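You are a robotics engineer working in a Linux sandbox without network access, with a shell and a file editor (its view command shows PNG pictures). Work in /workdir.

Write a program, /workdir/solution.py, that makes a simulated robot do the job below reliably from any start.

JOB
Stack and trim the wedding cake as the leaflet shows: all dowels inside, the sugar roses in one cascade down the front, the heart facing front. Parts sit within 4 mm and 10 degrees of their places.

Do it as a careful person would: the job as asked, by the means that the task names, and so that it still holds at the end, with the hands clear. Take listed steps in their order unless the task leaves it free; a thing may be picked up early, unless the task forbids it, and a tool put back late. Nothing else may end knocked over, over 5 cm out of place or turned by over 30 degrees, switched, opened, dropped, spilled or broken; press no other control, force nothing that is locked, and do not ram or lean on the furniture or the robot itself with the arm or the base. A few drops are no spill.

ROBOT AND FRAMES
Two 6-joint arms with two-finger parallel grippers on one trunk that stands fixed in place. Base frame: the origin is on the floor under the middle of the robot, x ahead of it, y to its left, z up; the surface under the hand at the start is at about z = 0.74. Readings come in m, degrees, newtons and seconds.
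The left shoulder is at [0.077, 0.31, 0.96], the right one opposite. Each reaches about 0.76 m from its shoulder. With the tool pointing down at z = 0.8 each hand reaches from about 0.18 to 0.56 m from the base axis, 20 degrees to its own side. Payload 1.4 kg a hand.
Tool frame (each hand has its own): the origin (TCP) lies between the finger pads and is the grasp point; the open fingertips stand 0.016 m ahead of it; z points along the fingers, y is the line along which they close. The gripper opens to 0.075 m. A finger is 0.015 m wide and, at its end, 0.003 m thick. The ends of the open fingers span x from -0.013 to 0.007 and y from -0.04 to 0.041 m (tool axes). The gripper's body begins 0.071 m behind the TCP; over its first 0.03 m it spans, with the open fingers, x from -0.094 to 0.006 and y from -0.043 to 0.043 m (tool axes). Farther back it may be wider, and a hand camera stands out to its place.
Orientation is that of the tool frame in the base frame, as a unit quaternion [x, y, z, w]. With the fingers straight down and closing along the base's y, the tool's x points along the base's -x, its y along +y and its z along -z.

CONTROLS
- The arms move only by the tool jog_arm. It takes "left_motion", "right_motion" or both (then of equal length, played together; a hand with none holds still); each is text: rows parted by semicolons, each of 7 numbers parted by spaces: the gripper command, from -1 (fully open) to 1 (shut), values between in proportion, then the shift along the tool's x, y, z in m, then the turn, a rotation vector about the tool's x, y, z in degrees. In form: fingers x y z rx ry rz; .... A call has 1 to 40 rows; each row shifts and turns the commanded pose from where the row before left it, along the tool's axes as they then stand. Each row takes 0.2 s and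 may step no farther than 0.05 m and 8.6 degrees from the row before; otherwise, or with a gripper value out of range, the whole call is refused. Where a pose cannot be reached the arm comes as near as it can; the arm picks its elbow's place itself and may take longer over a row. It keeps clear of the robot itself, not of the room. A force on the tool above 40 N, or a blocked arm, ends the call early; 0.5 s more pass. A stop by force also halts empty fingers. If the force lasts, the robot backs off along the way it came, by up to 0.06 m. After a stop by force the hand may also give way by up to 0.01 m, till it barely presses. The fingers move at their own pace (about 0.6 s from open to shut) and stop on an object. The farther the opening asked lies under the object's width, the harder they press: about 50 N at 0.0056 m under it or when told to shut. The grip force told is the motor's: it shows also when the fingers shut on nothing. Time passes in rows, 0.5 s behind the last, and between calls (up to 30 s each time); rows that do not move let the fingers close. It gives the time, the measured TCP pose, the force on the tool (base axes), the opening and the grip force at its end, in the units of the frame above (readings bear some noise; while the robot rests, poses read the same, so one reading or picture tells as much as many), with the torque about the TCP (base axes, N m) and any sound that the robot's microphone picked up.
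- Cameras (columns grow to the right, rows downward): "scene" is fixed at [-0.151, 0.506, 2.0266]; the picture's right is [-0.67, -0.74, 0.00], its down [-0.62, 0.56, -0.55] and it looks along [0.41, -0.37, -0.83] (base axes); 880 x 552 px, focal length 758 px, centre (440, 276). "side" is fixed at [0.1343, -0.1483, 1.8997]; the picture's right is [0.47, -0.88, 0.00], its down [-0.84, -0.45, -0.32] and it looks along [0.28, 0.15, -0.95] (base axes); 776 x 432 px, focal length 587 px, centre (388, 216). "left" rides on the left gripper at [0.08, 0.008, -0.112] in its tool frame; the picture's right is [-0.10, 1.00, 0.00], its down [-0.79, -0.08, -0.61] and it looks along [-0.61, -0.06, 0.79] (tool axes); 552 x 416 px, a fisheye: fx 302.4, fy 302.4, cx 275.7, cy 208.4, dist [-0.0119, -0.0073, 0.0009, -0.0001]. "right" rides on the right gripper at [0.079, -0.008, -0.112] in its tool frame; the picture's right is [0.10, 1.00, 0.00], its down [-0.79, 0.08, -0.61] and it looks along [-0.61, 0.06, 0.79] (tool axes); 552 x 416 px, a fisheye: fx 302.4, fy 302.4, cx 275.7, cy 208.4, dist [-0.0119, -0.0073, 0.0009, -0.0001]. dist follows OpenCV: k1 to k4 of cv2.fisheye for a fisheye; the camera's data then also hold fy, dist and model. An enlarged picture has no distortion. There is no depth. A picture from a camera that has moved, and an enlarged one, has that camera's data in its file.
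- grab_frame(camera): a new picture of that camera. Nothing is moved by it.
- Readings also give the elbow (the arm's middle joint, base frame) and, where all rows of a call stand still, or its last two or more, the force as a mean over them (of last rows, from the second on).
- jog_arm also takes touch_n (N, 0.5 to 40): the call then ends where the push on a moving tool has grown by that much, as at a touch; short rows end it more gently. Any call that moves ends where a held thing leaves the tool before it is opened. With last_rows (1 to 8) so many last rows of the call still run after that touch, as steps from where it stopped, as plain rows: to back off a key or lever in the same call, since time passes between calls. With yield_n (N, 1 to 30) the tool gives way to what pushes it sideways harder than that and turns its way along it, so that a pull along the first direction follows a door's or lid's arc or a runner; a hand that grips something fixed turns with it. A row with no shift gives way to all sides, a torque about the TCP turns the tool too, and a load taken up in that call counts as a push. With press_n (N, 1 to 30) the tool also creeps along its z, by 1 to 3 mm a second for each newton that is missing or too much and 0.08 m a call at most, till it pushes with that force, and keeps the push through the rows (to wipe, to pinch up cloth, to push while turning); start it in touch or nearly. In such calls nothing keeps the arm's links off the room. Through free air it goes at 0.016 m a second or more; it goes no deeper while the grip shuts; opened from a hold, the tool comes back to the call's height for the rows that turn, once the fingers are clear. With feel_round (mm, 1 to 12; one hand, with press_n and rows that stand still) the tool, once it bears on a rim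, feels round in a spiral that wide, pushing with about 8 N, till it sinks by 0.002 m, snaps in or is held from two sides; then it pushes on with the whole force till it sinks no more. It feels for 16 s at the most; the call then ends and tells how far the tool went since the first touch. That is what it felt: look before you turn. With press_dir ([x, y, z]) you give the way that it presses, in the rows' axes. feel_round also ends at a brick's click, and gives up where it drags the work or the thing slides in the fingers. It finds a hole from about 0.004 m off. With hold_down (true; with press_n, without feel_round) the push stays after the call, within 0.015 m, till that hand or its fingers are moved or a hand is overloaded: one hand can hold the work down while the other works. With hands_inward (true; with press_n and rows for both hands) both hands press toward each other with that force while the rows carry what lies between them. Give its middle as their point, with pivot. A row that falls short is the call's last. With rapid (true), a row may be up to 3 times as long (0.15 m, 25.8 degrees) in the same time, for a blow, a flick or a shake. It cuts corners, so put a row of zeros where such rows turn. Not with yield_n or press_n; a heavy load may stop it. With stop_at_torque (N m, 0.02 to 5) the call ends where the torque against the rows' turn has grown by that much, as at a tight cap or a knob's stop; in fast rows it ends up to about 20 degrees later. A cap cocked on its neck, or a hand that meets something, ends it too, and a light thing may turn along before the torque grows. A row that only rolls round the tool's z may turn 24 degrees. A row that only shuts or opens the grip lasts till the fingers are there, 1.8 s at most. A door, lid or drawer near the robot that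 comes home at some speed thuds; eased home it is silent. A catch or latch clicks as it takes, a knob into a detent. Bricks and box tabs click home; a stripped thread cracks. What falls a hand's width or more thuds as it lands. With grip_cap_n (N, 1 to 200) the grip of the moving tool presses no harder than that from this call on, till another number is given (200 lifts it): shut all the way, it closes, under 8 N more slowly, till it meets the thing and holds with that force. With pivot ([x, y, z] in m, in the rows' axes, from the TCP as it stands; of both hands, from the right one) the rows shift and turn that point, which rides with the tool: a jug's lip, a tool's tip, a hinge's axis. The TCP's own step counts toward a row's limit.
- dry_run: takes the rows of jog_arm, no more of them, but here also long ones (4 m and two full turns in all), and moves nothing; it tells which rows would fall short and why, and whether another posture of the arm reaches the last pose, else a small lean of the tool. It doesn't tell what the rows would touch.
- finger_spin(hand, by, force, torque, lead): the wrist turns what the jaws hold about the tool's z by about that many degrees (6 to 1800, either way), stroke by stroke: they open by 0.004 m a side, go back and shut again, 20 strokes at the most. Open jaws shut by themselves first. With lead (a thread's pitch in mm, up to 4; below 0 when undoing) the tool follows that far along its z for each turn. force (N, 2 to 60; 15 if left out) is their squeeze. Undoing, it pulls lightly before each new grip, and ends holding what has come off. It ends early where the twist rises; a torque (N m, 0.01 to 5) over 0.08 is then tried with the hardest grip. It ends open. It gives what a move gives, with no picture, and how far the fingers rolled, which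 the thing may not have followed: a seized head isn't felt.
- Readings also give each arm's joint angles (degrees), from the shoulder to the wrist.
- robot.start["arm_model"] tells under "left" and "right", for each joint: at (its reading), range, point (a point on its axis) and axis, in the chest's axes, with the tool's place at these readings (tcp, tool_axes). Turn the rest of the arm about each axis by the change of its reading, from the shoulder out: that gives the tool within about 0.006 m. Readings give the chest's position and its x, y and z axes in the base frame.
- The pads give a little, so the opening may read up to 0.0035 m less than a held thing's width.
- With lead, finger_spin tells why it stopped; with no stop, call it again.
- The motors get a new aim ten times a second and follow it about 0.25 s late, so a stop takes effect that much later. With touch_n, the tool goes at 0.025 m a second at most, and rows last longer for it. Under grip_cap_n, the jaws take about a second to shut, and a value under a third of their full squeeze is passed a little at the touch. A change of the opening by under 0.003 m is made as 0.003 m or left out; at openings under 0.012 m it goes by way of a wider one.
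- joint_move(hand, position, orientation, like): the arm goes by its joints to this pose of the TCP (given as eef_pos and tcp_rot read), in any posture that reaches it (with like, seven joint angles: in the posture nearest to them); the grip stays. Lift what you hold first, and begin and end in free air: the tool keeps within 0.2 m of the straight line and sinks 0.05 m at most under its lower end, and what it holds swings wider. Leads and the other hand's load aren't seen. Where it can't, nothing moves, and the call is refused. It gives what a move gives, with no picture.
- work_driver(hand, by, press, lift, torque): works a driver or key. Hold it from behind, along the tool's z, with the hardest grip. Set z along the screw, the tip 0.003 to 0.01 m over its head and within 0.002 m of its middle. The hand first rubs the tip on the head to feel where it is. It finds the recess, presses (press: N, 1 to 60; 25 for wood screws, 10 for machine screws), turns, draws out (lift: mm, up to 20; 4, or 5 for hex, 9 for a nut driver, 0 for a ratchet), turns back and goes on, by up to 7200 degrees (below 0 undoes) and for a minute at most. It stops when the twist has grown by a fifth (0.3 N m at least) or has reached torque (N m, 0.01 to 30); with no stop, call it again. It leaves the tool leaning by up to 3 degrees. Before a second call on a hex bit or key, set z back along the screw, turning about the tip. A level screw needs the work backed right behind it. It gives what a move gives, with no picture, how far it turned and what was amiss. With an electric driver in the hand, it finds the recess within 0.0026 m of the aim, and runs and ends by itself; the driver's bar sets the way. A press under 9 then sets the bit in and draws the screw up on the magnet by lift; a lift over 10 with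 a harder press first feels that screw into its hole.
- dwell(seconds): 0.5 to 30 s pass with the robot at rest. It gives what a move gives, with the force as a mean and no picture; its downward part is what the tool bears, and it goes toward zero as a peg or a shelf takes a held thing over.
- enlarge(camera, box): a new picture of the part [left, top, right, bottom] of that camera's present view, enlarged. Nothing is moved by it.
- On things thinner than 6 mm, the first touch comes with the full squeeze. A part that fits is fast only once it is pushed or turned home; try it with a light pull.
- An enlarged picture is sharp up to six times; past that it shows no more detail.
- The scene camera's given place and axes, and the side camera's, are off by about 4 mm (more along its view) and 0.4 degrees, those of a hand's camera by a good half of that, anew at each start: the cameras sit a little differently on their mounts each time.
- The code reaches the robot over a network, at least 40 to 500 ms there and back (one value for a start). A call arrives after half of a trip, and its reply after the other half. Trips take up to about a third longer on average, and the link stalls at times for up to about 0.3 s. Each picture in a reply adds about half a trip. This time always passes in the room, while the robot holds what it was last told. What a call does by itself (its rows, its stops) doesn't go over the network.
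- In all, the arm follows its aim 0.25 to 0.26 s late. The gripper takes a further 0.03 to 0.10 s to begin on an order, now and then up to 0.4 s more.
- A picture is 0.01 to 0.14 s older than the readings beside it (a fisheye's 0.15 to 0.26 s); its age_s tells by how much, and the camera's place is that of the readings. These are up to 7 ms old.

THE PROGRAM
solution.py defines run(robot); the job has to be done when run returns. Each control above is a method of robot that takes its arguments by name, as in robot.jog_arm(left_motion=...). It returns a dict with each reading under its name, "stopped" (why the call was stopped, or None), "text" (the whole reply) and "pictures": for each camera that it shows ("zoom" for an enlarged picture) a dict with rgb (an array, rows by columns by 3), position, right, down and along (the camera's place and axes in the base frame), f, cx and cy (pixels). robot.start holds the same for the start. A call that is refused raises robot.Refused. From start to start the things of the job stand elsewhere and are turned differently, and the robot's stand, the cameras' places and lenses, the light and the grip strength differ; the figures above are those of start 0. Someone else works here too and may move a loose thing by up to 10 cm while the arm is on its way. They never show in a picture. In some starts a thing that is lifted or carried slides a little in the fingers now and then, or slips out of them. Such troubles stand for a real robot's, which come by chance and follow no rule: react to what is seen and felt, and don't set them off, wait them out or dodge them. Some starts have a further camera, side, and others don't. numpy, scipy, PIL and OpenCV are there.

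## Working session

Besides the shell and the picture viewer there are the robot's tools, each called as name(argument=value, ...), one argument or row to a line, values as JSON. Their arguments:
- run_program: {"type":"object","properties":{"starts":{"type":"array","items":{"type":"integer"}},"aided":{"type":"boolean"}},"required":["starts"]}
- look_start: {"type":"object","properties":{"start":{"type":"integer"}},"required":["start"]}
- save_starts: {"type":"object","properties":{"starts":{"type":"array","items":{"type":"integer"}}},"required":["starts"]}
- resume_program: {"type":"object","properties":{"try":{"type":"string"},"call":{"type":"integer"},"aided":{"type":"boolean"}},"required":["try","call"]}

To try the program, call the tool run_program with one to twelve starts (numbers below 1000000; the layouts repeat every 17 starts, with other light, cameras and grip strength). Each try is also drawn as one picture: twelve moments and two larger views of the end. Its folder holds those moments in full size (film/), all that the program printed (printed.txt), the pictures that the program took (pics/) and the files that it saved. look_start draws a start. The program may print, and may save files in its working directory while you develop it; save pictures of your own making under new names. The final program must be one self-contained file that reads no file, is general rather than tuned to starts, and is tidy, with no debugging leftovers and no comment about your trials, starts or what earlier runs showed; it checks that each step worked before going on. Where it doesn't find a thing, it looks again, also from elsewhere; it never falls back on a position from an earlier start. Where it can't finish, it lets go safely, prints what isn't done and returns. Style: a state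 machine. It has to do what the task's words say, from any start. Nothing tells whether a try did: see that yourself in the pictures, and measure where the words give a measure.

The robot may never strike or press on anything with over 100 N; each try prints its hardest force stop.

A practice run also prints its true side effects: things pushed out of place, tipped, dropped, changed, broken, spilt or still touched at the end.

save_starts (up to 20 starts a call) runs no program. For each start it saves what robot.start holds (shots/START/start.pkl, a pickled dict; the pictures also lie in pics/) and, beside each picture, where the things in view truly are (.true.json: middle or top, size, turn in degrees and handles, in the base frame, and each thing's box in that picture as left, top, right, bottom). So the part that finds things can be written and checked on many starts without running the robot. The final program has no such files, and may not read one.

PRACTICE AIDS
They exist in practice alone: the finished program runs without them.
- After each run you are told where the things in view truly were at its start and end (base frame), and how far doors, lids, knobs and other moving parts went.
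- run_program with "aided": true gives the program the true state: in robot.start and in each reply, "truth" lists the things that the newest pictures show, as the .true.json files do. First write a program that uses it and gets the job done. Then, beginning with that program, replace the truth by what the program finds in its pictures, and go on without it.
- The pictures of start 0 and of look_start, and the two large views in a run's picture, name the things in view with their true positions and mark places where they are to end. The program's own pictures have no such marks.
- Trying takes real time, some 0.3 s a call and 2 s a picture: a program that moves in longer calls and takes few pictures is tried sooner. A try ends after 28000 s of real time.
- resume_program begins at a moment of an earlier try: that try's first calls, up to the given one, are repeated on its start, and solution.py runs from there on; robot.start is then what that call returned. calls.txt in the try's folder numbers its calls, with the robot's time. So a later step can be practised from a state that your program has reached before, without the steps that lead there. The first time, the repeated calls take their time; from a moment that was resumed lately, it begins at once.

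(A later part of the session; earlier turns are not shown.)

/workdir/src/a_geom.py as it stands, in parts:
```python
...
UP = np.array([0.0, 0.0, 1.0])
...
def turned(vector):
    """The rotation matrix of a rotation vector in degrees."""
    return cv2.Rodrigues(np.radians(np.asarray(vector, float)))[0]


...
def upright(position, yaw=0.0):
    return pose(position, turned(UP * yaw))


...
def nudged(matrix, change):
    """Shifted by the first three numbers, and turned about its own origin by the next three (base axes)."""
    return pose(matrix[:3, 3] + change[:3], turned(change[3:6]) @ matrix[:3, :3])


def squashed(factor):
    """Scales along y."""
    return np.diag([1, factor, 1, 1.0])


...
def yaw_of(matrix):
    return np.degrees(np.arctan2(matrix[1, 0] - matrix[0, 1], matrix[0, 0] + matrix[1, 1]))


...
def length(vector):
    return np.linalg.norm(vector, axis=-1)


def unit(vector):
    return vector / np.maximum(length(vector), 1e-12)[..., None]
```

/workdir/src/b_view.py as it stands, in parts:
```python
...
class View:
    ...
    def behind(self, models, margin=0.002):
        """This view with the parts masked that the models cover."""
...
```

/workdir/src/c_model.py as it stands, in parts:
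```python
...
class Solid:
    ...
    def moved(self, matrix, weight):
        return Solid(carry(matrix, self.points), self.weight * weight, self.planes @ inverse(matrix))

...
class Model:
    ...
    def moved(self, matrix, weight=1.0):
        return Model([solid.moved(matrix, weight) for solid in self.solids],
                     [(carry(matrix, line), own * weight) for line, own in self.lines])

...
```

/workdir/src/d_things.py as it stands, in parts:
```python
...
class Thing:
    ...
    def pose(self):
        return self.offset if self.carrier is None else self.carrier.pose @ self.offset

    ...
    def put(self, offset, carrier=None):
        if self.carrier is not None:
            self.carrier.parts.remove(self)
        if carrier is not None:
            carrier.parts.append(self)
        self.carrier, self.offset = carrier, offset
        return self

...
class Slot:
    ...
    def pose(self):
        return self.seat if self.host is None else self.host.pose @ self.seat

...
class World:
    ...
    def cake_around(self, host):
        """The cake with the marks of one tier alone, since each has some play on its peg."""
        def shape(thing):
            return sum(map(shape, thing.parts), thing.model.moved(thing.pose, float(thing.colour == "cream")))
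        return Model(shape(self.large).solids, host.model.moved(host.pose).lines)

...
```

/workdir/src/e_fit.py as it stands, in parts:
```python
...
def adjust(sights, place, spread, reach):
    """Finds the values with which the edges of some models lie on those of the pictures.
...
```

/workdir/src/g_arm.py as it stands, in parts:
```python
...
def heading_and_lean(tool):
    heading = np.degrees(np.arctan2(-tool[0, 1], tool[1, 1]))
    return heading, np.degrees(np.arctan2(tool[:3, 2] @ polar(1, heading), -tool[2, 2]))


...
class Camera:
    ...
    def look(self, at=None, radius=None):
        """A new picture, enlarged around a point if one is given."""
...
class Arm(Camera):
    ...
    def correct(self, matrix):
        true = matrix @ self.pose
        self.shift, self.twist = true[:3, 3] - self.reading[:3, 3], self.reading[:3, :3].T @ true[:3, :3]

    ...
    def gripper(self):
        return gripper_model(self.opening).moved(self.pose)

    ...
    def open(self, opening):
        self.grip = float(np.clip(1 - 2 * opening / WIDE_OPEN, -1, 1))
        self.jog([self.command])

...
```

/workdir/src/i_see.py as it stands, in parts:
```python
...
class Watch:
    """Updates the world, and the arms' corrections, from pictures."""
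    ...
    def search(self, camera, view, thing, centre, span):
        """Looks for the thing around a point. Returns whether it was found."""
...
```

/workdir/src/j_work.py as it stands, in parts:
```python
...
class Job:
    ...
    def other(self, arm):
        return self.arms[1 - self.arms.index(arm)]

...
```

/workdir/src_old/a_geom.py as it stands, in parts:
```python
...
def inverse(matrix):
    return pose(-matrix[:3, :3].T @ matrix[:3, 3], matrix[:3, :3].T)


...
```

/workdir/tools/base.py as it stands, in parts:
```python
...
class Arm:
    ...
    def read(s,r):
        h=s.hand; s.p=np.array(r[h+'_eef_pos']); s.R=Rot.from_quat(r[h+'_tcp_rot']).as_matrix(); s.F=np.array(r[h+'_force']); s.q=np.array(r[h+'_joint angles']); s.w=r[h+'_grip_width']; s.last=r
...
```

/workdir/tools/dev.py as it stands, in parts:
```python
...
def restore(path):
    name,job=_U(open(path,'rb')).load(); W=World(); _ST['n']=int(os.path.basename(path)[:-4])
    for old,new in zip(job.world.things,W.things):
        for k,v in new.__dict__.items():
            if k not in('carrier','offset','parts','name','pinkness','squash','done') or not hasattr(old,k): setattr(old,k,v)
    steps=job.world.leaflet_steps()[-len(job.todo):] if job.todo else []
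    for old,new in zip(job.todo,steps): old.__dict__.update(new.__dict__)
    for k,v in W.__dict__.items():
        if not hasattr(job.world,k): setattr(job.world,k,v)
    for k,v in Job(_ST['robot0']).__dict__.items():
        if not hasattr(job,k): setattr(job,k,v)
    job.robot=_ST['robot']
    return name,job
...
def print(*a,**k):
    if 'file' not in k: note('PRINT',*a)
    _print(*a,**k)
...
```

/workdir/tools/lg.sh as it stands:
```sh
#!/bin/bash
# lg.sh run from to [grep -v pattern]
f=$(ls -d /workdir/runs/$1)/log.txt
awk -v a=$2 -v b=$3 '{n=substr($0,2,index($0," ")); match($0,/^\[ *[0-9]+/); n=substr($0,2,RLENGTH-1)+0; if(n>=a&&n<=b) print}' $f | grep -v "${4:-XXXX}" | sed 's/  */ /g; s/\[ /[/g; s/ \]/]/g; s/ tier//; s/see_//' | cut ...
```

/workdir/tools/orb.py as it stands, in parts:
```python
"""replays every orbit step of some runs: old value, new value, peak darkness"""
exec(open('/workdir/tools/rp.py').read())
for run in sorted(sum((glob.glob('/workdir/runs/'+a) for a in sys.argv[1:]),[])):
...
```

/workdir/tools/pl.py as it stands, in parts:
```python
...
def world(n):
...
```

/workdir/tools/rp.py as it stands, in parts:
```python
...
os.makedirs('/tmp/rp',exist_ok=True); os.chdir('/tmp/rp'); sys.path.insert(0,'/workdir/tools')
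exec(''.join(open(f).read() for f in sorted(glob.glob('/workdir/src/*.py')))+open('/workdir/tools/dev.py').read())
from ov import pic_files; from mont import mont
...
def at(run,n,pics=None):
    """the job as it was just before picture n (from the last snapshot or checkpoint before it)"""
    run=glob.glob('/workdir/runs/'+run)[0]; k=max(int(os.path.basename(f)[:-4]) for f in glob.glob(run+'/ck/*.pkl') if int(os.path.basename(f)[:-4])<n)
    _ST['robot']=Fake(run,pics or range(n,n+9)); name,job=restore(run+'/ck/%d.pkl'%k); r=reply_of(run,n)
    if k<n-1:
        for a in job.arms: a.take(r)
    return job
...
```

View /workdir/my/m1.png

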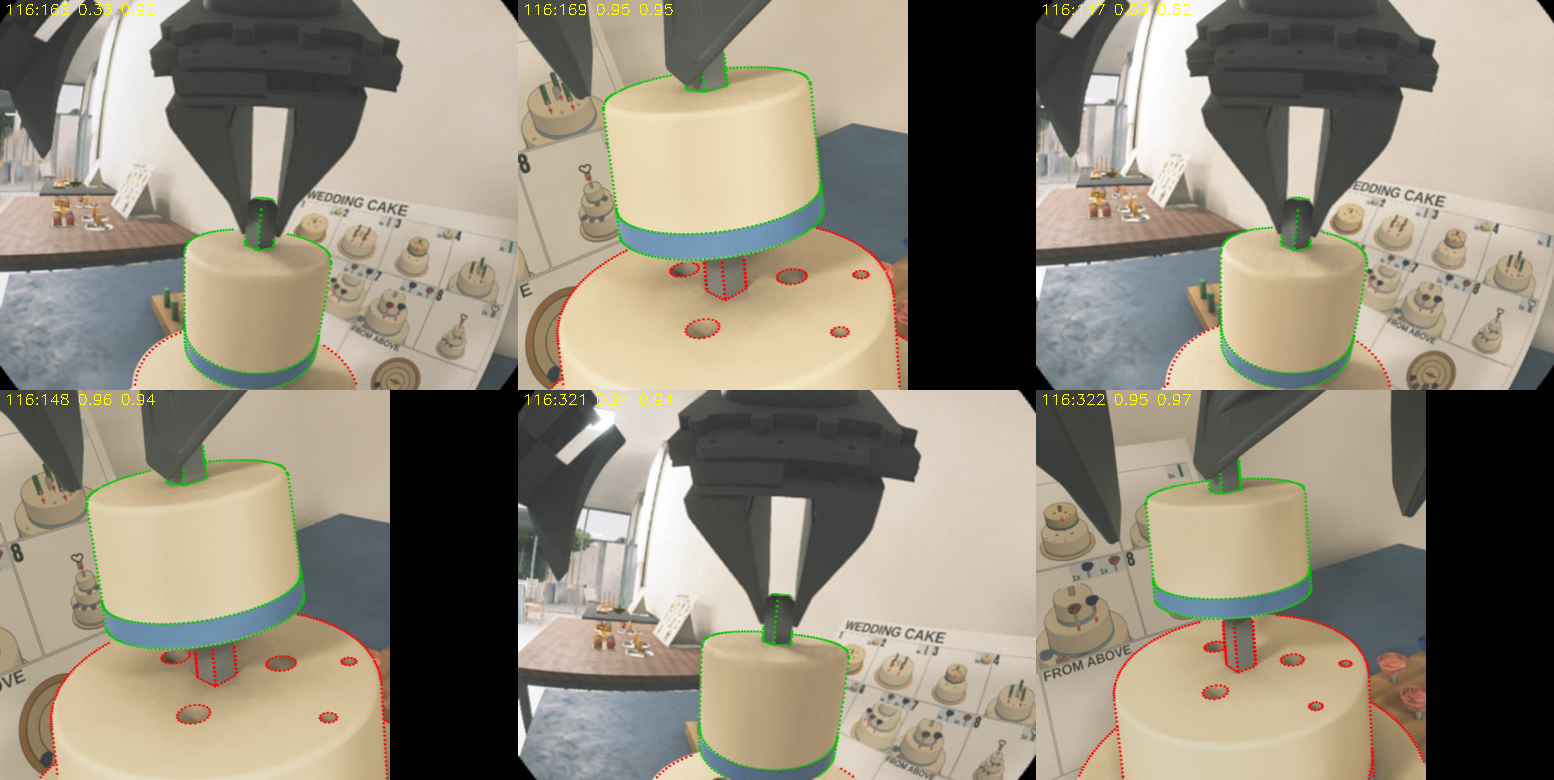

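```bash
cd /workdir && cat tools/ovm.py tools/ov.py | head -60; python tools/ovm.py 1 1600 041_start116:168 && python -c "
import cv2
im=cv2.imread('my/m1.png'); print(im.shape); cv2.imwrite('my/m2.png',im[550:,300:1300])"
```

```text
"""ovm.py cols size run:n run:n ... : pictures from several runs with fitted edges"""
import sys,pickle,glob,cv2,numpy as np
sys.path.insert(0,'/workdir/tools'); from mont import mont; from ov import pic_files
ims=[]; S=int(sys.argv[2])
for a in sys.argv[3:]:
    r,ns=a.split(':'); run=glob.glob('/workdir/runs/'+r)[0]; F=pickle.load(open(run+'/fits.pkl','rb')); P=pic_files(run)
    for n in map(int,ns.split(',')):
        if n not in P: print('no picture',a,n); continue
        im=cv2.imread(P[n]); k=S/max(im.shape[1],im.shape[0]*4/3); im=cv2.resize(im,None,fx=k,fy=k,interpolation=cv2.INTER_AREA if k<1 else cv2.INTER_CUBIC); L=F.get(n,[])
        if any(l[2]>1 for l in L): L=[l for l in L if l[2]>1][:2]
        elif L: L=[max(L,key=lambda x:x[0])]
        for (q,u,_),c in zip(L,[(0,0,255),(0,200,0)]):
            for p in u.astype(float): cv2.circle(im,tuple(np.round(((p+.5)*k-.5)*16).astype(int)),9,c,-1,cv2.LINE_AA,4)
        if P[n].endswith(('left.png','right.png','zoom.png')) and '-' not in sys.argv[1]: im=im[::-1,::-1].copy()
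        cv2.putText(im,'%s:%d '%(r[-3:],n)+' '.join('%.2f'%l[0] for l in L),(4,14),0,0.5,(0,255,255),1); ims.append(im)
cv2.imwrite('/workdir/my/m1.png',mont(ims[:16],abs(int(sys.argv[1]))))
"""ov.py run cols size n1 n2 a-b ... : pictures (by call number) with the fitted edges drawn"""
import sys,pickle,glob,cv2,numpy as np
sys.path.insert(0,'/workdir/tools'); from mont import mont
def pic_files(run):
    calls=[int(l.split()[0]) for l in open(run+'/calls.txt') if 'grab_frame' in l or 'enlarge' in l]
    files=[f for f in sorted(glob.glob(run+'/pics/*.png'),key=lambda f:int(f.split('/')[-1].split('_')[0])) if not f.split('/')[-1].startswith('000')]
    return dict(zip(calls[::-1],files[::-1]))
if __name__=='__main__':
    run=glob.glob('/workdir/runs/'+sys.argv[1])[0]; F=pickle.load(open(run+'/fits.pkl','rb')); ims=[]; S=int(sys.argv[3]); P=pic_files(run); ns=[]
    for a in sys.argv[4:]: ns+=range(int(a.split('-')[0]),int(a.split('-')[-1])+1)
    for n in ns:
        if n not in P: continue
        im=cv2.imread(P[n]); k=S/max(im.shape[1],im.shape[0]*4/3); im=cv2.resize(im,None,fx=k,fy=k,interpolation=cv2.INTER_AREA if k<1 else cv2.INTER_CUBIC); L=F.get(n,[])
        if any(l[2:]>(1,) for l in L): L=[l for l in L if l[2]>1][-2:]
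        if len(L)>3: L=[max(L,key=lambda x:x[0])]
        L=[l[:2] for l in L]
        for (q,u),c in zip(L,[(0,0,255),(0,200,0),(255,0,255)]):
            for p in u.astype(float): cv2.circle(im,tuple(np.round(((p+.5)*k-.5)*16).astype(int)),9,c,-1,cv2.LINE_AA,4)
        cv2.putText(im,'%d '%n+' '.join('%.2f'%q for q,_ in L),(4,14),0,0.5,(0,255,255),1); ims.append(im)
    cv2.imwrite('/workdir/my/m1.png',mont(ims[:16],int(sys.argv[2])))
(1200, 1592, 3)
```

View /workdir/my/m2.png

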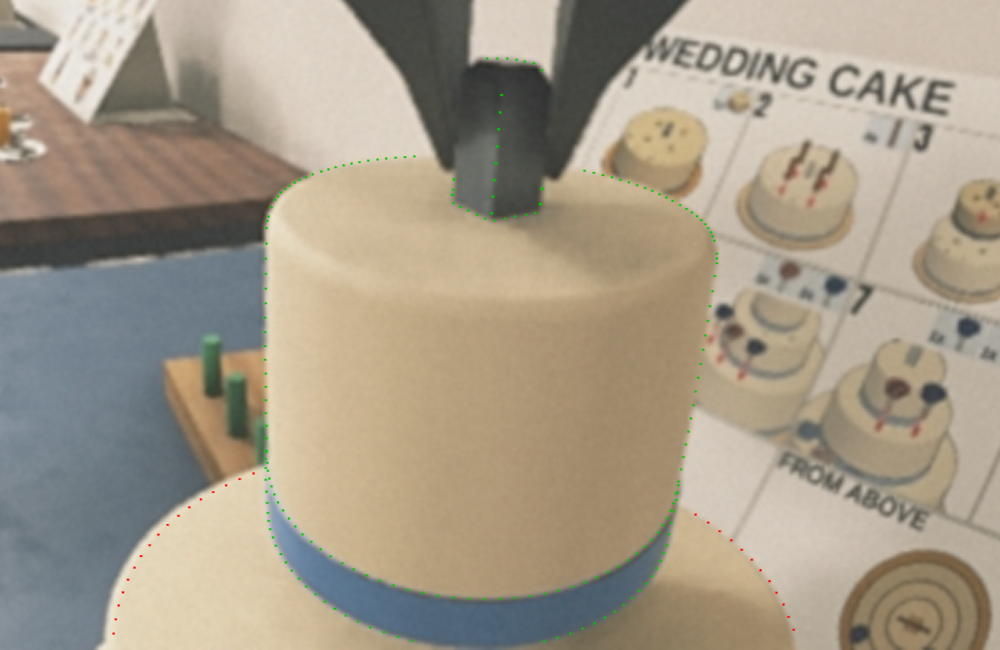

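```bash
cd /workdir && cat tools/en.py; W=170 tools/lg.sh 041_start116 84 128 "register"
```

```text
import glob,re,collections,sys
D=collections.defaultdict(list)
for f in sorted(glob.glob('/workdir/runs/%s/log.txt'%sys.argv[1])):
    L=[re.sub(r'^\[.*?\] *','',l.strip()) for l in open(f)]; kind=None
    for i,l in enumerate(L):
        if l.startswith('plan '): kind=l.split()[2] if l.split()[2] not in('True','False') else 'heart'
        if l=='===== '+sys.argv[2]:
            m=[x for x in L[i:i+6] if x.startswith('miss')]; q=[x for x in L[i:i+6] if x.startswith('see_together q')]
            nx=[x for x in L[i+1:i+30] if x.startswith('=====')][0][6:9]
            if m:
                v=list(map(float,re.search(r'\[(.*?)\]',m[0]).group(1).split())); D[kind,nx].append((v[2],(v[0]**2+v[1]**2)**.5,list(map(int,re.search(r'\[(.*?)\]',q[0]).group(1).split()))))
for k,v in D.items(): print(k,len(v),'z:',' '.join('%.1f'%x[0] for x in sorted(v)[-14:]),'| xy:',' '.join('%.1f'%x for x in sorted(x[1] for x in v)[-6:]),'| q',[min(x[2][i] for x in v) for i in range(4)])
[84 120] go right 1 [759.8 -313.7 816.] [-34.8 68.] err [2. 0.7 0.6] 0.4 w 34.2
[85 120] grasp miss [-0.7 2. 0.6]
[86 122] go right 1 [759.8 -313.7 816.] [-34.8 68.] err [0.9 0.5 -2.2] 0.2 w 34.2
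[87 122] grasp miss [2.9 0.8 1.3]
[88 124] go right 1 [759.8 -313.7 816.] [-34.8 68.] err [-2.9 -0.5 -7.5] 0.8 w 34.2
[89 124] grasp miss [7.9 -2.2 0.7]
[90 126] go right 1 [759.8 -313.7 816.] [-34.8 68.] err [-1.6 -0.4 -3.2] 0.6 w 34.2
[91 126] grasp miss [2. -0.9 0.4]
[92 128] close right w 16.2 4.1
[94 132] go right 1 [759.8 -314.3 820.6] [-34.9 67.7] err [-2.3 -0.2 -7.3] 0.7 w 14.2 F [9.9 1.2 -4.2]
[94 132] ===== set_down
[95 136] go right 6 [680.4 -420. 828.6] [-0.1 67.7] err [-6.7 1.1 -5.9] 1.1 w 14.2
[96 139] go right 1 [680.4 -420. 806.6] [-0.1 67.7] err [0. -0.3 2.3] 0.4 w 14.2 F [-5.2 1.2 2.4]
[96 139] ===== release
[98 144] go right 1 [680.5 -420.7 869.5] [-0.3 68.1] err [0.7 -0.5 -1.] 0.2 w 34.2
[98 144] ===== check
[99 144] locate right small q 0.95 [-0. 0. -0.] [-0.2 0. 6.7] at [680.7 -423.7 796.] 46.8 corr [-4.2 -5.8 -5.8] [-0.2 1.2 -0.1]
[99 144] ===== choose
[99 144] plan small True right 0.7 [1.8 44.] 90
[99 144] ===== approach
[100 147] go right 6 [610.7 -423.7 865.] [1.8 44.] err [3.4 0.2 2.9] 1.2 w 34.2
[101 147] locate right small q 0.95 [-0. -0. 0.] [0.1 0. 5.1] at [681.6 -423.7 796.] 46.2 corr [-4.1 -5.9 -2.9] [-0.1 1.1 -0.2]
[101 147] ===== grip
[103 152] go right 6 [681.6 -423.7 841.] [1.2 44.] err [-2.8 -2. -1.6] 0.6 w 34.2
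[105 154] go right 1 [681.6 -423.7 823.] [1.2 44.] err [2.3 -0.6 4.] 0.6 w 34.2
[106 154] grasp miss [-9.2 -0.7 -6.1]
[107 156] go right 1 [681.6 -423.7 816.] [1.2 44.] err [0.9 1.5 2.] 0.3 w 34.2
[108 156] grasp miss [-2.2 1.7 -1.]
[109 158] go right 1 [681.6 -423.7 816.] [1.2 44.] err [-1.3 0.8 -2.4] 0.5 w 34.2
[110 158] grasp miss [2.7 1.2 0.9]
[111 160] go right 1 [681.6 -423.7 816.] [1.2 44.] err [-0.9 1.3 -2.1] 0.3 w 34.2
[112 160] grasp miss [2.2 1.3 1.]
[113 162] close right w 15.8 3.7
[115 165] close right w 14.9 3.0
[117 168] close right w 14.9 2.6
[119 171] close right w 14.9 2.9
[121 174] close right w 14.6 3.7
[123 176] close right w 14.2 4.4
[125 180] go right 1 [681.2 -423.4 844.5] [1.2 43.7] err [-2.2 0.7 -1.1] 0.7 w 14.2 F [-0.6 0.2 -4.1]
[125 180] ===== carry
[126 187] go right 6 [431.8 -68.9 1041.5] [45.2 43.7] err [-1.8 -4.1 2.9] 0.2 w 14.2
[127 187] locate right large q 0.84 [1.7 2.5 -0.7] [0.4 -0.4 -1.] at [446.3 -54.5 850.] 0.3 corr [-4.4 -6.8 -2.5] [-0.6 1.6 -1.]
[128 188] post [0. 0.2 0.3 0.4] [-40. 45.]
```

```bash
cd /workdir && cat > tools/st.py <<'EOF'
"""st.py runs : replay see_together on the tiers' enter frames, with variants; prints miss in tool axes (along, across, up)"""
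exec(open('/workdir/tools/rp.py').read())
def frames(pats, what='tier', state='enter'):
    out=[]
    for run in sorted(sum((glob.glob('/workdir/runs/'+a) for a in pats),[])):
        L=open(run+'/log.txt').read().split('\n'); kind=None
        for i,l in enumerate(L):
            if '] plan ' in l: kind=l.split('] plan ')[1]
            if l.endswith('===== '+state) and what in kind:
                m=[x for x in L[i:i+6] if '] miss' in x]
                if m:
                    nx=[x for x in L[i+1:i+30] if '=====' in x][0].split()[-1]
                    out.append((run.split('/')[-1],int(m[0][1:4])-1,kind.split()[0],nx))
    return out
def replay(run,n,fn=None,times=2):
    job=at(run,n,[n,n+1]*times)
    for _ in range(times):
        try: (fn or Watch.see_together)(job.watch,job.arm,job.other(job.arm),job.part,job.slot,False)
        except Trouble: pass
    miss=job.part.foot-job.slot.mouth; h=heading_and_lean(job.arm.pose)
    return job,turned(-UP*h[0])@miss*1000,_ST['both'][0]*100,h[1]
if __name__=='__main__':
    for run,n,kind,nx in frames(sys.argv[1:]):
        job,m,q,lean=replay(run,n); print(run,n,kind,nx,'lean %.0f'%lean,m,q.astype(int),'%.3f'%job.part.squash)
EOF
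time python tools/st.py '036*' '037*' '039*' '041*'
```

```text
036_start103 210 medium release lean 31 [ 0.2  0.5 -2. ] [95 96 63 62] 0.829
036_start103 370 small release lean 39 [-0.1 -0.9 -1.9] [77 93 79 72] 0.804
036_start104 240 medium release lean 30 [ 0.6 -0.1 -1.7] [96 96 65 70] 0.812
036_start104 424 small release lean 32 [-0.3  0.3 -1.2] [58 93 90 95] 0.806
036_start105 292 medium release lean 31 [ 0.2  0.1 -1.8] [96 94 57 86] 0.816
036_start105 458 small release lean 31 [-0.  -0.2 -1.8] [74 94 72 75] 0.825
036_start107 210 medium release lean 35 [ 0.  -0.5 -1.6] [93 90 94 95] 0.819
036_start107 365 small release lean 27 [ 0.2 -0.4 -1.5] [88 95 65 78] 0.818
036_start108 200 medium release lean 25 [ 0.1  1.1 -2.1] [93 90 60 78] 0.833
036_start108 357 small release lean 28 [ 0.1 -0.1 -1.9] [93 96 87 94] 0.820
036_start109 256 medium release lean 26 [ 0.5 -0.2 -1.9] [94 92 62 83] 0.839
036_start109 406 small release lean 32 [ 0.1 -0.  -1.8] [92 93 90 93] 0.813
037_start108 204 medium release lean 26 [ 0.4  0.7 -2.2] [91 90 47 76] 0.829
037_start108 376 small release lean 33 [ 0.2 -0.3 -1.6] [89 93 88 94] 0.811
037_start110 230 medium release lean 30 [ 1.  -0.2 -1.8] [93 95 53 62] 0.837
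037_start111 245 medium release lean 31 [ 1.4 -0.  -0.7] [54 93 94 79] 0.834
037_start111 412 small release lean 37 [ 0.2 -0.3 -1.7] [62 92 62 73] 0.819
037_start112 216 medium release lean 19 [-0.1  0.  -2. ] [95 92 88 89] 0.814
037_start112 375 small release lean 32 [-0.   0.1 -1.7] [91 92 84 95] 0.814
037_start113 269 medium release lean 31 [ 0.3 -0.9 -1.9] [96 95 56 90] 0.835
037_start113 433 small release lean 32 [ 0.1 -0.2 -1.6] [92 92 88 92] 0.804
037_start114 238 medium release lean 31 [ 0.6 -0.3 -1.8] [96 95 56 70] 0.827
037_start114 400 small release lean 33 [ 0.2 -0.3 -1.8] [82 94 74 72] 0.815
039_start110 226 medium align lean 31 [ 2.5 -0.4  0.1] [96 94 93 92] 0.818
039_start110 238 medium release lean 32 [ 0.5 -0.2 -1.8] [95 96 56 92] 0.825
039_start110 418 small release lean 32 [-0.1 -0.4 -1.7] [77 95 89 89] 0.807
039_start113 256 medium release lean 30 [ 0.8  0.1 -1.7] [96 95 50 72] 0.844
039_start113 473 small release lean 33 [ 0.1 -0.5 -1.8] [90 93 74 91] 0.818
039_start115 248 medium release lean 23 [ 0.3  0.2 -0.5] [61 95 89 66] 0.832
039_start116 285 medium release lean 31 [ 0.5 -0.9 -1.7] [93 91 65 82] 0.808
039_start117 248 medium release lean 34 [ 0.9  0.1 -1.2] [89 92 97 86] 0.798
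039_start117 512 small release lean 39 [ 0.  -0.5 -1.5] [73 88 94 91] 0.842
039_start118 225 medium release lean 27 [ 0.4  1.6 -2.5] [63 90 91 83] 0.843
039_start118 381 small release lean 32 [ 0.1 -0.1 -1.8] [82 94 81 85] 0.809
041_start115 78 medium release lean 28 [ 56.1   9.1 -63.8] [92 96 51 89] 0.872
041_start115 112 small align lean 31 [ -1.8   0.3 -80. ] [76 95 82 92] 0.795
041_start115 121 small align lean 31 [ -1.8   0.  -80. ] [82 95 77 92] 0.797
041_start115 136 small align lean 33 [ -0.5   0.1 -80. ] [88 95 81 91] 0.797
041_start115 148 small align lean 34 [  0.  -0. -80.] [84 95 81 92] 0.798
041_start115 157 small recover lean 35 [ -1.  -0. -80.] [86 96 83 93] 0.796
041_start115 179 small release lean 37 [ -0.6  -0.7 -80. ] [79 93 84 95] 0.793
041_start116 67 medium release lean 33 [ -4.4  58.  -61.7] [69 87 96 88] 0.807
041_start116 147 small align lean 43 [ -2.8  -0.1 -79.9] [48 96 82 94] 0.853
041_start116 159 small align lean 47 [ -0.9  -0.5 -80. ] [39 93 92 93] 0.852
041_start116 218 small align lean 49 [  0.4  -0.3 -80. ] [54 97 82 92] 0.853
041_start116 230 small align lean 50 [  0.5  -0.4 -80. ] [41 96 83 93] 0.851
041_start116 242 small align lean 51 [ -0.7  -0.3 -80. ] [37 96 83 94] 0.853
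041_start116 257 small align lean 53 [ -1.9   0.3 -80. ] [70 97 87 91] 0.850
041_start117 62 medium align lean 34 [ -4.8  57.8 -62. ] [80 90 96 77] 0.844
041_start117 74 medium release lean 34 [ -4.5  57.9 -61.9] [86 90 61 67] 0.862
real	0m19.710s
user	0m27.620s
sys	0m0.319s
```

```bash
cd /workdir && python - <<'EOF'
import sys; sys.path.insert(0,'tools'); from ed import *
sub('tools/dev.py',"    for old,new in zip(job.todo,steps): old.__dict__.update(new.__dict__)","    if [s.kind for s in steps]==[s.kind for s in job.todo]:\n        for old,new in zip(job.todo,steps): old.__dict__.update(new.__dict__)")
EOF
python tools/st.py '041*'
```

```text
041_start115 78 medium release lean 28 [ 0.6 -1.4 -2.5] [93 96 52 89] 0.872
041_start115 112 small align lean 31 [-0.2 -0.3 -1.1] [81 95 82 92] 0.795
041_start115 121 small align lean 31 [-0.1 -0.7 -1.2] [79 96 77 92] 0.797
041_start115 136 small align lean 33 [ 0.6 -0.1 -1.1] [87 95 81 91] 0.797
041_start115 148 small align lean 34 [ 0.4  0.  -1.2] [83 94 81 92] 0.798
041_start115 157 small recover lean 35 [ 1.2 -0.5  0.2] [86 94 83 93] 0.796
041_start115 179 small release lean 37 [ 0.2  0.5 -1.2] [79 95 84 95] 0.793
041_start116 67 medium release lean 33 [-0.1 -0.1 -1.7] [93 90 96 88] 0.807
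041_start116 147 small align lean 43 [ 2.5 -1.4  1. ] [48 95 81 94] 0.853
041_start116 159 small align lean 47 [ 1.2 -0.9  1.3] [39 91 92 94] 0.852
041_start116 218 small align lean 49 [ 3.6 -0.9  1.2] [54 91 82 92] 0.853
041_start116 230 small align lean 50 [0.2 0.8 0.1] [41 91 83 93] 0.851
041_start116 242 small align lean 51 [ 0.8 -1.2  1.2] [46 89 82 93] 0.854
041_start116 257 small align lean 53 [-0.1  0.3 -0.9] [70 92 87 90] 0.850
041_start117 62 medium align lean 34 [ 1.   0.1 -0.6] [93 91 96 76] 0.844
041_start117 74 medium release lean 34 [ 0.9 -0.8 -1.9] [93 90 59 68] 0.860
```

```bash
cd /workdir && cat > tools/st2.py <<'EOF'
exec(open('/workdir/tools/st.py').read().split("if __name__")[0])
def variant(sx=1e-6,sz=1e-6,los=1e-6,cs=1e-6,boost=1.0):
  def see(self,holder,watcher,part,slot,rough):
        at = (part.foot + slot.mouth) / 2 + 0.25 * part.height * UP
        views = [holder.look() if part.weight else holder.look(at, .05), watcher.look(at, .05)]
        bare = [view.behind([arm.gripper() for arm in self.arms], 0.001) for view in views]
        cake, tool, axis = self.world.cake_around(slot.host), holder.pose, pose(slot.host.place)
        spread, around = ((0.002,) * 3 + (0.7,) * 3, 0.3)
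        grip=squashed(part.squash)
        held = part.model.moved(part.offset)
        sights = [(view.behind([held.moved(tool @ grip)], 0.001), cake.moved(np.eye(4),w)) for view,w in zip(bare,(boost,1))]
        sights += [(view, held + cake.moved(inverse(tool @ grip), 0)) for view in bare]
        F=part.offset@pose(-part.rise*UP)@upright((0,0,0),heading_and_lean(tool)[0]-yaw_of(part.pose))
        ray=unit(part.foot-views[1].eye); H=slot.host.pose@upright((0,0,0),45)
        def changes(values):
            hand = axis @ upright((0, 0, 0), values[19]) @ inverse(axis) @ nudged(tool, values) @ inverse(tool)
            return hand, nudged(axis, values[6:]) @ inverse(axis), nudged(grip, values[12:]) @ squashed(1 + values[18])
        def place(values):
            hand, eye, grasp = changes(values)
            S=F@np.diag([1+values[20],1,1+values[21],1])@inverse(F)
            C=H@np.diag([1+values[23],1+values[24],1,1])@inverse(H)
            return [inverse(hand)@C, inverse(eye)@C, tool @ grasp@S, inverse(eye) @ pose(ray*values[22]) @ hand @ tool @ grasp@S]
        slip = (0.0015, 0.0005, 0.0015, 1, 3, 1, 0.02 if part.weight else 1e-6)
        values, qualities = adjust(sights, place, (*spread, 0.002, 0.002, 0.002, 0.3, 0.3, around, *slip, around, sx, sz, los, cs, cs), np.array([0.004, 0.003, 0.004, 0.004]))
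        found=changes(values); _ST['both']=qualities,found; _ST['v']=values[20:]*[100,100,1000,100,100]
        holder.correct(found[0]); watcher.correct(found[1])
        part.squash = length(found[2][:3, 1]); part.put(found[2] @ squashed(1 / part.squash) @ part.offset, holder)
  return see
if __name__=='__main__':
    V={'now':variant(),'sx':variant(sx=.02),'sx,sz':variant(sx=.02,sz=.01),'sx,los':variant(sx=.02,los=.004)}
    R={k:[] for k in V}
    for run,n,kind,nx in frames(sys.argv[1:]):
        s='%s %3d %s %s'%(run[1:3]+run[-4:],n,kind[:2],nx[:3])
        for k,fn in V.items():
            job,m,q,lean=replay(run,n,fn,3); s+=' |%4.1f %4.1f %4.1f q%2d'%(*m,q[0])
            if nx=='release': R[k].append([*m,*q])
            if k=='sx,sz': v=_ST['v']
        print(s,'| %.1f %.1f'%tuple(v[:2]),'%.1f'%_ST['v'][2])
    for k in V: print(k,np.mean(R[k],0).round(2).tolist(),np.std(R[k],0).round(2).tolist())
EOF
time python tools/st2.py '036*' '037*' '039*' '041*'
```

```text
36t103 210 me rel | 0.2  0.5 -2.0 q95 |-1.0  1.1 -1.6 q94 |-0.6  1.6 -2.0 q95 |-1.4  0.5 -1.3 q94 | -1.9 0.4 1.5
36t103 370 sm rel |-0.1 -1.0 -2.0 q71 |-0.1 -0.7 -1.9 q79 |-0.1 -0.6 -1.8 q79 |-0.1 -0.7 -1.9 q81 | -0.2 -0.2 -0.2
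36t104 240 me rel | 0.6 -0.1 -1.7 q96 | 0.7 -0.3 -1.7 q96 | 0.7 -0.1 -1.4 q96 | 0.6 -0.1 -1.6 q96 | 0.1 -0.4 0.8
36t104 424 sm rel |-0.3  0.3 -1.2 q59 |-0.2 -0.2 -1.3 q55 |-0.3  0.4 -1.0 q58 |-0.3  0.4 -1.0 q56 | 0.0 -0.4 1.3
36t105 292 me rel | 0.2  0.2 -1.8 q90 | 0.1  1.0 -1.6 q91 | 0.1  1.3 -1.3 q89 | 0.1  0.8 -1.7 q92 | -0.5 -0.4 -0.4
36t105 458 sm rel | 0.0 -0.3 -1.8 q71 | 0.1 -0.9 -2.0 q64 | 0.1 -0.7 -1.8 q68 | 0.1 -0.7 -1.8 q69 | 0.3 -0.3 0.6
36t107 210 me rel | 0.0 -0.5 -1.6 q93 | 0.0 -0.5 -1.5 q93 |-0.0 -0.8 -1.2 q93 | 0.0 -0.6 -1.4 q93 | -0.1 -0.4 0.5
36t107 365 sm rel | 0.2 -0.4 -1.5 q88 | 0.2 -0.3 -1.5 q88 | 0.2 -0.3 -1.6 q88 | 0.2 -0.3 -1.6 q88 | -0.1 0.2 -0.7
36t108 200 me rel | 0.1  1.1 -2.1 q90 | 0.3 -1.1 -1.6 q93 | 0.3 -1.2 -1.4 q93 | 0.2 -0.6 -1.5 q93 | -0.9 -0.2 1.1
36t108 357 sm rel | 0.1 -0.1 -1.9 q93 | 0.1 -0.2 -1.9 q93 | 0.1 -0.1 -1.7 q93 | 0.1 -0.2 -1.8 q93 | 0.1 -0.4 0.3
36t109 256 me rel | 0.5 -0.2 -1.9 q94 | 0.5 -0.2 -1.9 q94 | 0.5 -0.3 -1.8 q94 | 0.5 -0.3 -1.8 q94 | -0.0 -0.1 0.3
36t109 406 sm rel | 0.1 -0.0 -1.8 q92 | 0.1 -0.2 -1.8 q92 | 0.1  0.0 -1.6 q92 | 0.1 -0.1 -1.7 q93 | 0.1 -0.5 0.8
37t108 204 me rel | 0.4  0.6 -2.2 q90 | 0.6 -1.9 -1.6 q90 | 0.6 -2.1 -1.4 q90 | 0.6 -2.0 -1.5 q90 | -1.4 -0.3 0.6
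37t108 376 sm rel | 0.2 -0.3 -1.6 q89 | 0.2 -0.4 -1.6 q86 | 0.2 -0.1 -1.4 q87 | 0.2 -0.3 -1.5 q86 | -0.0 -0.4 0.6
37t110 230 me rel | 1.0 -0.1 -1.8 q94 | 1.1 -0.5 -1.9 q96 | 1.1 -0.5 -1.6 q94 | 1.1 -0.5 -1.8 q94 | 0.2 -0.5 0.7
37t111 245 me rel | 1.4  0.0 -0.7 q51 | 0.8 -1.7 -0.3 q84 | 0.7 -1.9 -0.1 q86 | 0.8 -1.8 -0.2 q79 | -1.5 -0.2 0.3
37t111 412 sm rel | 0.2 -0.6 -1.8 q64 | 0.2 -0.2 -1.7 q64 | 0.1 -0.2 -1.7 q67 | 0.1 -0.0 -1.5 q69 | -0.2 0.0 1.0
37t112 216 me rel |-0.1  0.0 -2.0 q95 |-0.1 -0.2 -2.0 q95 |-0.1 -0.6 -1.6 q95 |-0.1 -0.5 -1.8 q90 | -0.3 -0.4 0.6
37t112 375 sm rel |-0.0  0.1 -1.7 q91 |-0.0  0.1 -1.7 q91 | 0.0  0.3 -1.5 q91 |-0.0  0.1 -1.6 q91 | -0.0 -0.4 0.6
37t113 269 me rel | 0.3 -1.0 -1.9 q95 | 0.3 -0.8 -1.9 q96 | 0.3 -0.5 -1.6 q96 | 0.3 -0.3 -1.6 q96 | -0.2 -0.4 1.2
37t113 433 sm rel | 0.1 -0.2 -1.6 q92 | 0.1 -0.3 -1.7 q90 | 0.1  0.0 -1.4 q92 | 0.1 -0.2 -1.5 q90 | -0.0 -0.5 0.7
37t114 238 me rel | 0.6 -0.4 -1.8 q96 | 0.7 -0.6 -1.8 q96 | 0.6 -0.3 -1.4 q96 | 0.4 -0.2 -1.6 q96 | 0.0 -0.6 0.6
37t114 400 sm rel | 0.2 -0.5 -1.9 q75 | 0.1  0.4 -1.7 q81 | 0.1  0.3 -1.7 q81 | 0.1  0.4 -1.6 q79 | -0.6 0.1 0.5
39t110 226 me ali | 2.5 -0.4  0.1 q96 | 2.5 -0.5  0.1 q96 | 2.5 -0.3  0.3 q96 | 2.5 -0.5  0.1 q96 | -0.0 -0.3 0.1
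39t110 238 me rel | 0.5 -0.2 -1.8 q87 | 0.6 -0.6 -1.9 q87 | 0.5  0.1 -1.4 q90 | 0.5 -0.4 -1.8 q87 | -0.1 -0.6 0.5
39t110 418 sm rel |-0.1 -0.4 -1.7 q77 |-0.0 -0.8 -1.8 q78 |-0.1 -0.5 -1.5 q80 |-0.1 -0.7 -1.6 q78 | 0.2 -0.4 0.9
39t113 256 me rel | 0.9  0.0 -1.7 q93 | 0.9  0.0 -1.7 q93 | 0.8  0.4 -1.4 q93 | 0.8  0.3 -1.6 q93 | -0.1 -0.4 0.7
39t113 473 sm rel | 0.1 -0.4 -1.8 q90 | 0.1 -0.9 -1.9 q90 | 0.1 -0.7 -1.7 q90 | 0.1 -0.7 -1.8 q90 | 0.2 -0.3 0.5
39t115 248 me rel | 0.3  0.2 -0.5 q58 |-2.5  1.9 -0.2 q77 |-2.5  1.8 -0.2 q77 |-2.5  2.1 -0.0 q75 | -4.3 0.0 0.4
39t116 285 me rel | 0.5 -1.1 -1.6 q93 | 0.4 -1.5 -1.5 q93 | 0.4 -1.8 -1.1 q93 | 0.4 -1.6 -1.4 q93 | -0.4 -0.7 1.0
39t117 248 me rel | 0.8  0.1 -1.2 q91 | 0.9  0.2 -1.2 q87 | 0.8  0.0 -1.0 q93 | 0.9  0.2 -1.2 q87 | 0.0 -0.2 -0.1
39t117 512 sm rel | 0.0 -0.5 -1.5 q73 | 0.0 -0.6 -1.4 q74 | 0.0 -0.8 -1.2 q76 | 0.1 -0.9 -1.1 q75 | -0.2 -0.3 1.7
39t118 225 me rel | 0.4  1.7 -2.5 q61 | 0.3  0.2 -2.2 q93 | 0.2 -0.1 -1.9 q93 | 0.2  0.1 -2.1 q93 | -1.0 -0.3 0.3
39t118 381 sm rel | 0.2  0.2 -1.7 q80 |-0.0  0.7 -1.6 q76 |-0.0  0.7 -1.6 q76 | 0.0  0.8 -1.4 q76 | -0.5 0.1 0.7
41t115  78 me rel | 0.6 -1.5 -2.5 q93 | 0.8 -2.3 -2.7 q90 | 0.6 -1.4 -2.0 q93 | 0.6 -1.5 -2.3 q95 | 0.1 -0.8 1.4
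41t115 112 sm ali |-0.2 -0.3 -1.1 q83 |-0.2 -0.6 -1.2 q84 |-0.2 -0.4 -1.1 q86 |-0.2 -0.5 -1.2 q84 | 0.1 -0.2 0.1
41t115 121 sm ali |-0.1 -0.6 -1.2 q81 |-0.1 -1.0 -1.3 q81 |-0.1 -0.9 -1.2 q81 |-0.1 -1.0 -1.3 q81 | 0.2 -0.1 0.2
41t115 136 sm ali | 0.6  0.0 -1.1 q82 | 0.6 -0.4 -1.2 q84 | 0.6 -0.2 -1.1 q82 | 0.6 -0.3 -1.1 q83 | 0.2 -0.2 0.3
41t115 148 sm ali | 0.4  0.1 -1.2 q85 | 0.4 -0.1 -1.2 q83 | 0.4 -0.0 -1.1 q83 | 0.4 -0.1 -1.2 q83 | 0.1 -0.2 0.0
41t115 157 sm rec | 1.2 -0.5  0.2 q86 | 1.2 -0.7  0.1 q86 | 1.2 -0.6  0.2 q86 | 1.2 -0.7  0.1 q84 | 0.1 -0.2 0.2
41t115 179 sm rel | 0.2  0.5 -1.2 q81 | 0.2  0.1 -1.3 q81 | 0.2  0.4 -1.2 q81 | 0.2  0.2 -1.3 q81 | 0.1 -0.2 0.3
41t116  67 me rel |-0.0 -0.1 -1.7 q93 |-0.0 -0.2 -1.7 q93 |-0.0 -0.4 -1.5 q93 |-0.0 -0.2 -1.7 q93 | -0.1 -0.3 0.2
41t116 147 sm ali | 2.5 -1.4  1.0 q48 | 2.7 -2.6  0.7 q67 | 2.7 -2.9  0.5 q67 | 2.8 -3.5  0.1 q91 | 0.7 0.2 -2.2
41t116 159 sm ali | 1.2 -0.9  1.3 q39 | 1.4 -2.5  0.8 q72 | 1.4 -2.8  0.6 q69 | 1.4 -3.1  0.3 q90 | 0.8 0.3 -2.1
41t116 218 sm ali | 3.6 -0.9  1.2 q54 | 3.4 -2.3  0.8 q83 | 3.4 -2.6  0.7 q74 | 3.3 -2.9  0.5 q90 | 0.8 0.2 -1.5
41t116 230 sm ali | 0.2  0.8  0.1 q43 |-0.1 -0.8 -0.4 q66 |-0.1 -1.1 -0.5 q72 |-0.2 -1.4 -0.7 q90 | 0.9 0.3 -1.7
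41t116 242 sm ali | 0.8 -1.2  1.2 q46 | 0.6 -2.7  0.8 q67 | 0.5 -2.9  0.6 q67 | 0.5 -3.1  0.5 q77 | 0.9 0.3 -1.5
41t116 257 sm ali |-0.1  0.3 -0.9 q66 |-0.1 -0.1 -1.0 q60 |-0.3 -0.8 -1.5 q73 |-0.3 -0.7 -1.6 q90 | 0.5 0.8 -3.4
41t117  62 me ali | 1.0  0.1 -0.7 q93 | 1.0  0.2 -0.7 q91 | 1.0 -0.0 -0.4 q93 | 1.0  0.2 -0.6 q91 | 0.1 -0.3 0.3
41t117  74 me rel | 0.9 -0.8 -1.9 q93 | 0.9 -0.8 -1.9 q93 | 0.9 -0.9 -1.5 q93 | 0.9 -0.9 -1.6 q93 | -0.0 -0.6 1.4
now [0.31, -0.14, -1.72, 85.04, 93.5, 74.94, 82.41] [0.36, 0.59, 0.39, 12.55, 2.02, 15.14, 10.43]
sx [0.19, -0.36, -1.65, 87.15, 93.6, 75.54, 84.05] [0.59, 0.8, 0.43, 9.79, 1.95, 14.54, 9.87]
sx,sz [0.18, -0.26, -1.44, 87.89, 93.61, 75.86, 84.34] [0.57, 0.84, 0.4, 9.12, 1.94, 14.26, 9.71]
sx,los [0.16, -0.28, -1.52, 87.22, 93.69, 75.5, 84.17] [0.61, 0.76, 0.42, 9.31, 1.95, 14.5, 9.53]
real	1m19.119s
user	2m4.987s
sys	0m0.955s
```

```bash
cd /workdir && python - <<'EOF'
import glob,re
for run in sorted(glob.glob('runs/03[679]_*')+glob.glob('runs/041_*')):
    C={int(l.split()[0]):l for l in open(run+'/calls.txt') if l.split()[0].isdigit()}
    T={int(l.split()[0]):l for l in open(run+'/texts.txt')}
    L=open(run+'/log.txt').read().split('\n'); kind=''; seq=[]
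    for l in L:
        if '] plan ' in l:
            if seq: print(run[-12:],kind[:3],' '.join(seq))
            kind=l.split('] plan ')[1]; seq=[]
        m=re.search(r'\[ *(\d+).*close (\w+) w ([\d.]+) ([\d.]+)',l)
        if m and 'tier' in kind:
            n=int(m.group(1)); a=m.group(2); t=T.get(n+1,'')
            w=re.search(a+r'_grip_width: ([\d.]+)',t); f=re.search(a+r'_finger_force: ([\d.]+)',t)
            seq.append('%s>%.1f/%s'%(m.group(3),1000*float(w.group(1)),f.group(1)) if w else m.group(3))
    if seq: print(run[-12:],kind[:3],' '.join(seq))
EOF
```

```text
036_start103 med 16.7>15.6/1.8 15.6>15.0/2.9 15.0>15.0/2.1 15.0>15.0/2.6 15.0>15.0/3.4 13.9>13.9/5.9
036_start103 sma 15.6>14.6/6.1 14.3>14.3/4.1 14.3>14.3/4.5 14.3>14.3/4.2 14.3>14.3/4.8 14.3>14.3/4.5 13.6>13.6/7.1
036_start104 med 16.1>15.4/2.9 14.9>14.9/2.9 14.9>14.9/2.8 14.9>14.9/2.9 14.6>14.4/3.7 14.4>14.4/4.0 13.9>13.7/6.7
036_start104 sma 13.9>14.2/4.3 14.2>14.2/4.0 14.2>14.2/4.2 14.2>14.2/4.6 14.2>14.2/4.8 14.2>14.2/4.7 13.4>13.4/8.0
036_start105 med 16.2>15.0/2.5 15.0>15.0/3.3 15.0>15.0/2.9 14.8>14.7/3.8 14.0>13.9/5.5
036_start105 med 16.2>15.3/1.7 15.3>15.3/2.1 15.1>14.8/2.6 14.7>14.6/3.6 14.1>13.9/5.6
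036_start105 sma 15.3>15.3/1.9 15.3>15.3/1.4 15.0>14.8/2.9 14.6>14.6/3.5 13.9>13.9/6.1
036_start107 med 16.0>15.8/2.2 15.4>15.4/2.6 15.4>15.4/2.1 15.1>14.9/3.2 14.8>14.6/3.9 14.2>13.8/6.6
036_start107 sma 16.1>14.8/2.7 14.8>14.8/3.7 14.8>14.8/3.2 14.8>14.8/3.3 14.5>14.5/3.9 13.7>13.7/6.1
036_start108 med 16.7>15.6/1.9 15.6>15.6/4.0 15.3>15.0/3.2 15.0>15.0/2.7 14.3>13.9/5.9
036_start108 sma 14.6>15.0/2.5 15.0>15.0/2.8 15.0>15.0/2.8 14.6>14.6/3.7 13.9>13.9/6.4
036_start109 med 16.6>15.8/1.6 15.5>15.3/1.9 14.9>14.9/3.0 14.7>14.7/3.7 14.1>13.9/6.6
036_start109 med 16.4>15.3/2.2 15.3>15.3/2.2 14.9>14.9/3.5 14.7>14.7/3.4 14.3>13.9/6.2
036_start109 sma 14.7>14.5/4.0 14.5>14.5/3.8 14.5>14.5/4.1 14.5>14.5/3.5 13.7>13.7/5.8
037_start108 med 16.3>15.0/18.1 15.0>15.0/2.8 15.0>15.0/2.8 14.6>14.6/3.4 13.9>13.9/6.4
037_start108 sma 15.6>14.3/3.9 14.3>14.3/4.3 14.3>14.3/4.7 14.3>14.3/4.2 14.3>14.3/3.9 13.6>13.6/6.2
037_start110 med 16.0>15.2/2.8 15.2>15.2/1.9 15.0>14.7/2.5 14.7>14.5/3.6 14.0>13.8/6.0
037_start110 sma 9.7>6.0/4.7
037_start111 med 16.6>15.5/2.5 15.5>15.5/1.8 15.1>15.1/2.7 14.8>14.8/3.5 14.4>14.4/4.7 14.0>13.7/7.1
037_start111 med 15.8>15.8/2.5 15.1>15.1/2.2 15.1>15.1/2.7 14.8>14.8/3.5 14.4>14.4/4.0 14.0>13.7/6.9
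037_start111 sma 15.1>15.1/2.5 14.8>14.8/3.4 14.8>14.8/2.6 14.8>14.4/3.8 14.4>14.4/3.8 13.7>13.7/6.4
037_start112 med 16.1>15.4/3.3 14.7>14.7/3.4 14.7>14.7/3.0 14.7>14.7/3.3 14.7>14.5/3.9 14.1>13.6/6.6
037_start112 sma 15.6>14.5/2.8 14.5>14.5/3.2 14.5>14.5/4.0 14.5>14.5/4.0 14.3>14.3/3.6 13.6>13.6/6.9
037_start113 med 16.1>15.4/2.8 14.6>14.9/2.9 14.9>14.9/2.7 14.6>14.4/3.3 14.2>13.9/6.4
037_start113 med 16.3>15.1/3.9 15.1>15.1/1.9 15.1>15.1/2.8 14.9>14.9/3.3 14.2>13.9/6.0
037_start113 med 16.3>15.1/18.3 14.9>15.1/3.0 15.1>15.1/2.7 14.9>14.6/3.6 14.4>13.9/5.8
037_start113 sma 14.9>14.4/4.0 14.4>14.4/4.3 14.4>14.4/4.4 14.4>14.4/4.2 14.4>14.4/4.4 13.9>13.4/6.3
037_start114 med 16.5>15.3/3.5 15.1>15.1/2.9 15.1>15.1/2.5 14.9>14.7/3.3 14.5>14.5/4.5 13.9>13.7/6.8
037_start114 med 15.4>15.4/2.3 15.4>15.4/2.0 15.0>14.9/2.6 14.7>14.5/3.8 14.5>14.5/3.2 14.1>13.7/6.4
037_start114 sma 15.8>14.1/2.6 14.3>14.3/3.4 14.3>14.3/4.4 14.3>14.3/4.4 14.3>14.3/4.8 13.7>13.7/6.6
039_start110 med 16.0>15.2/2.2 15.2>15.2/1.9 15.0>14.7/3.3 14.7>14.5/3.9 14.5>13.8/6.2
039_start110 sma 15.0>14.3/4.0 14.3>14.3/3.8 14.3>14.3/3.8 14.3>14.3/4.1 14.3>14.3/3.7 13.8>13.5/6.2
039_start113 med 16.1>15.4/3.2 14.6>14.9/3.2 14.9>14.9/3.5 14.6>14.4/3.7 14.2>13.9/6.7
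039_start113 med 16.3>15.1/2.4 15.1>15.1/2.4 15.1>15.1/2.3 14.9>14.9/3.6 14.4>13.9/6.4
039_start113 sma 14.9>14.9/2.3 14.9>14.9/2.5 14.9>14.9/2.2 14.6>14.6/3.1 13.9>13.7/6.0
039_start115 med 16.6>15.6/2.0 15.6>15.6/1.7 15.5>15.5/2.1 15.2>15.0/2.4 14.7>14.6/3.5 14.4>14.4/4.6 13.9>13.5/7.5
039_start115 med 16.1>15.3/2.4 14.7>14.8/2.8 14.8>14.8/3.5 14.8>14.8/2.9 14.6>14.6/3.8 14.3>14.2/4.2 13.7>13.4/6.4
039_start116 med 16.2>15.0/20.7 14.7>14.7/2.9 14.7>14.7/3.1 14.7>14.7/3.1 14.6>14.6/4.3 14.6>14.6/3.7 14.1>13.8/7.4
039_start116 sma 15.8>14.2/3.8 14.2>14.2/4.5 14.2>14.2/4.4 14.2>14.2/4.3 14.2>14.2/3.9 14.2>14.2/4.4 13.8>13.4/7.3
039_start117 med 16.0>15.2/21.2 14.8>14.8/2.6 14.8>14.8/3.2 14.8>14.8/3.1 14.4>14.4/4.0 14.4>14.4/3.8 13.6>13.6/6.3
039_start117 sma 15.2>14.0/4.9
039_start118 med 16.0>15.2/2.7 14.7>14.7/3.2 14.7>14.7/2.9 14.5>14.5/4.0 14.0>13.8/6.2
039_start118 med 16.3>15.0/2.5 15.0>15.0/2.2 15.0>15.0/2.8 15.0>14.7/3.3 14.3>14.0/6.3
039_start118 sma 14.0>14.3/3.8 14.3>14.3/4.4 14.3>14.3/4.4 14.3>14.3/4.8 14.3>14.3/4.2 13.5>13.5/6.6
041_start104 med 16.3>15.4/1.6 15.4>15.1/2.1 15.4>15.4/2.6 14.9>14.9/3.4 14.9>14.9/2.9 14.6>14.4/3.6
041_start115 med 16.0>15.0/2.8 15.0>15.0/2.6 15.0>15.0/2.6 15.0>15.0/3.7 14.6>14.6/4.1 14.4>14.3/4.4
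041_start115 med 16.5>15.2/4.4 15.1>15.0/2.4 15.0>15.0/2.3 15.0>15.0/3.3 14.8>14.6/3.5 14.6>14.4/4.4
041_start115 sma 15.9>13.0/4.5
041_start116 med 16.2>14.7/20.8 14.7>14.7/3.4 14.7>14.7/3.8 14.7>14.7/3.1 14.7>14.7/3.7 14.6>14.6/3.4 13.8>13.8/6.6
041_start116 sma 16.2>14.2/4.7
041_start116 sma 15.8>14.9/2.1 14.9>14.9/2.1 14.9>14.9/3.3 14.9>14.9/2.9 14.6>14.6/3.5 14.2>14.2/4.6
041_start117 med 16.4>15.2/19.0 15.2>15.2/3.1 15.2>15.2/2.5 15.2>15.2/2.8 14.8>14.8/3.5 14.4>14.4/4.6
041_start117 sma 14.4>14.4/3.6
```

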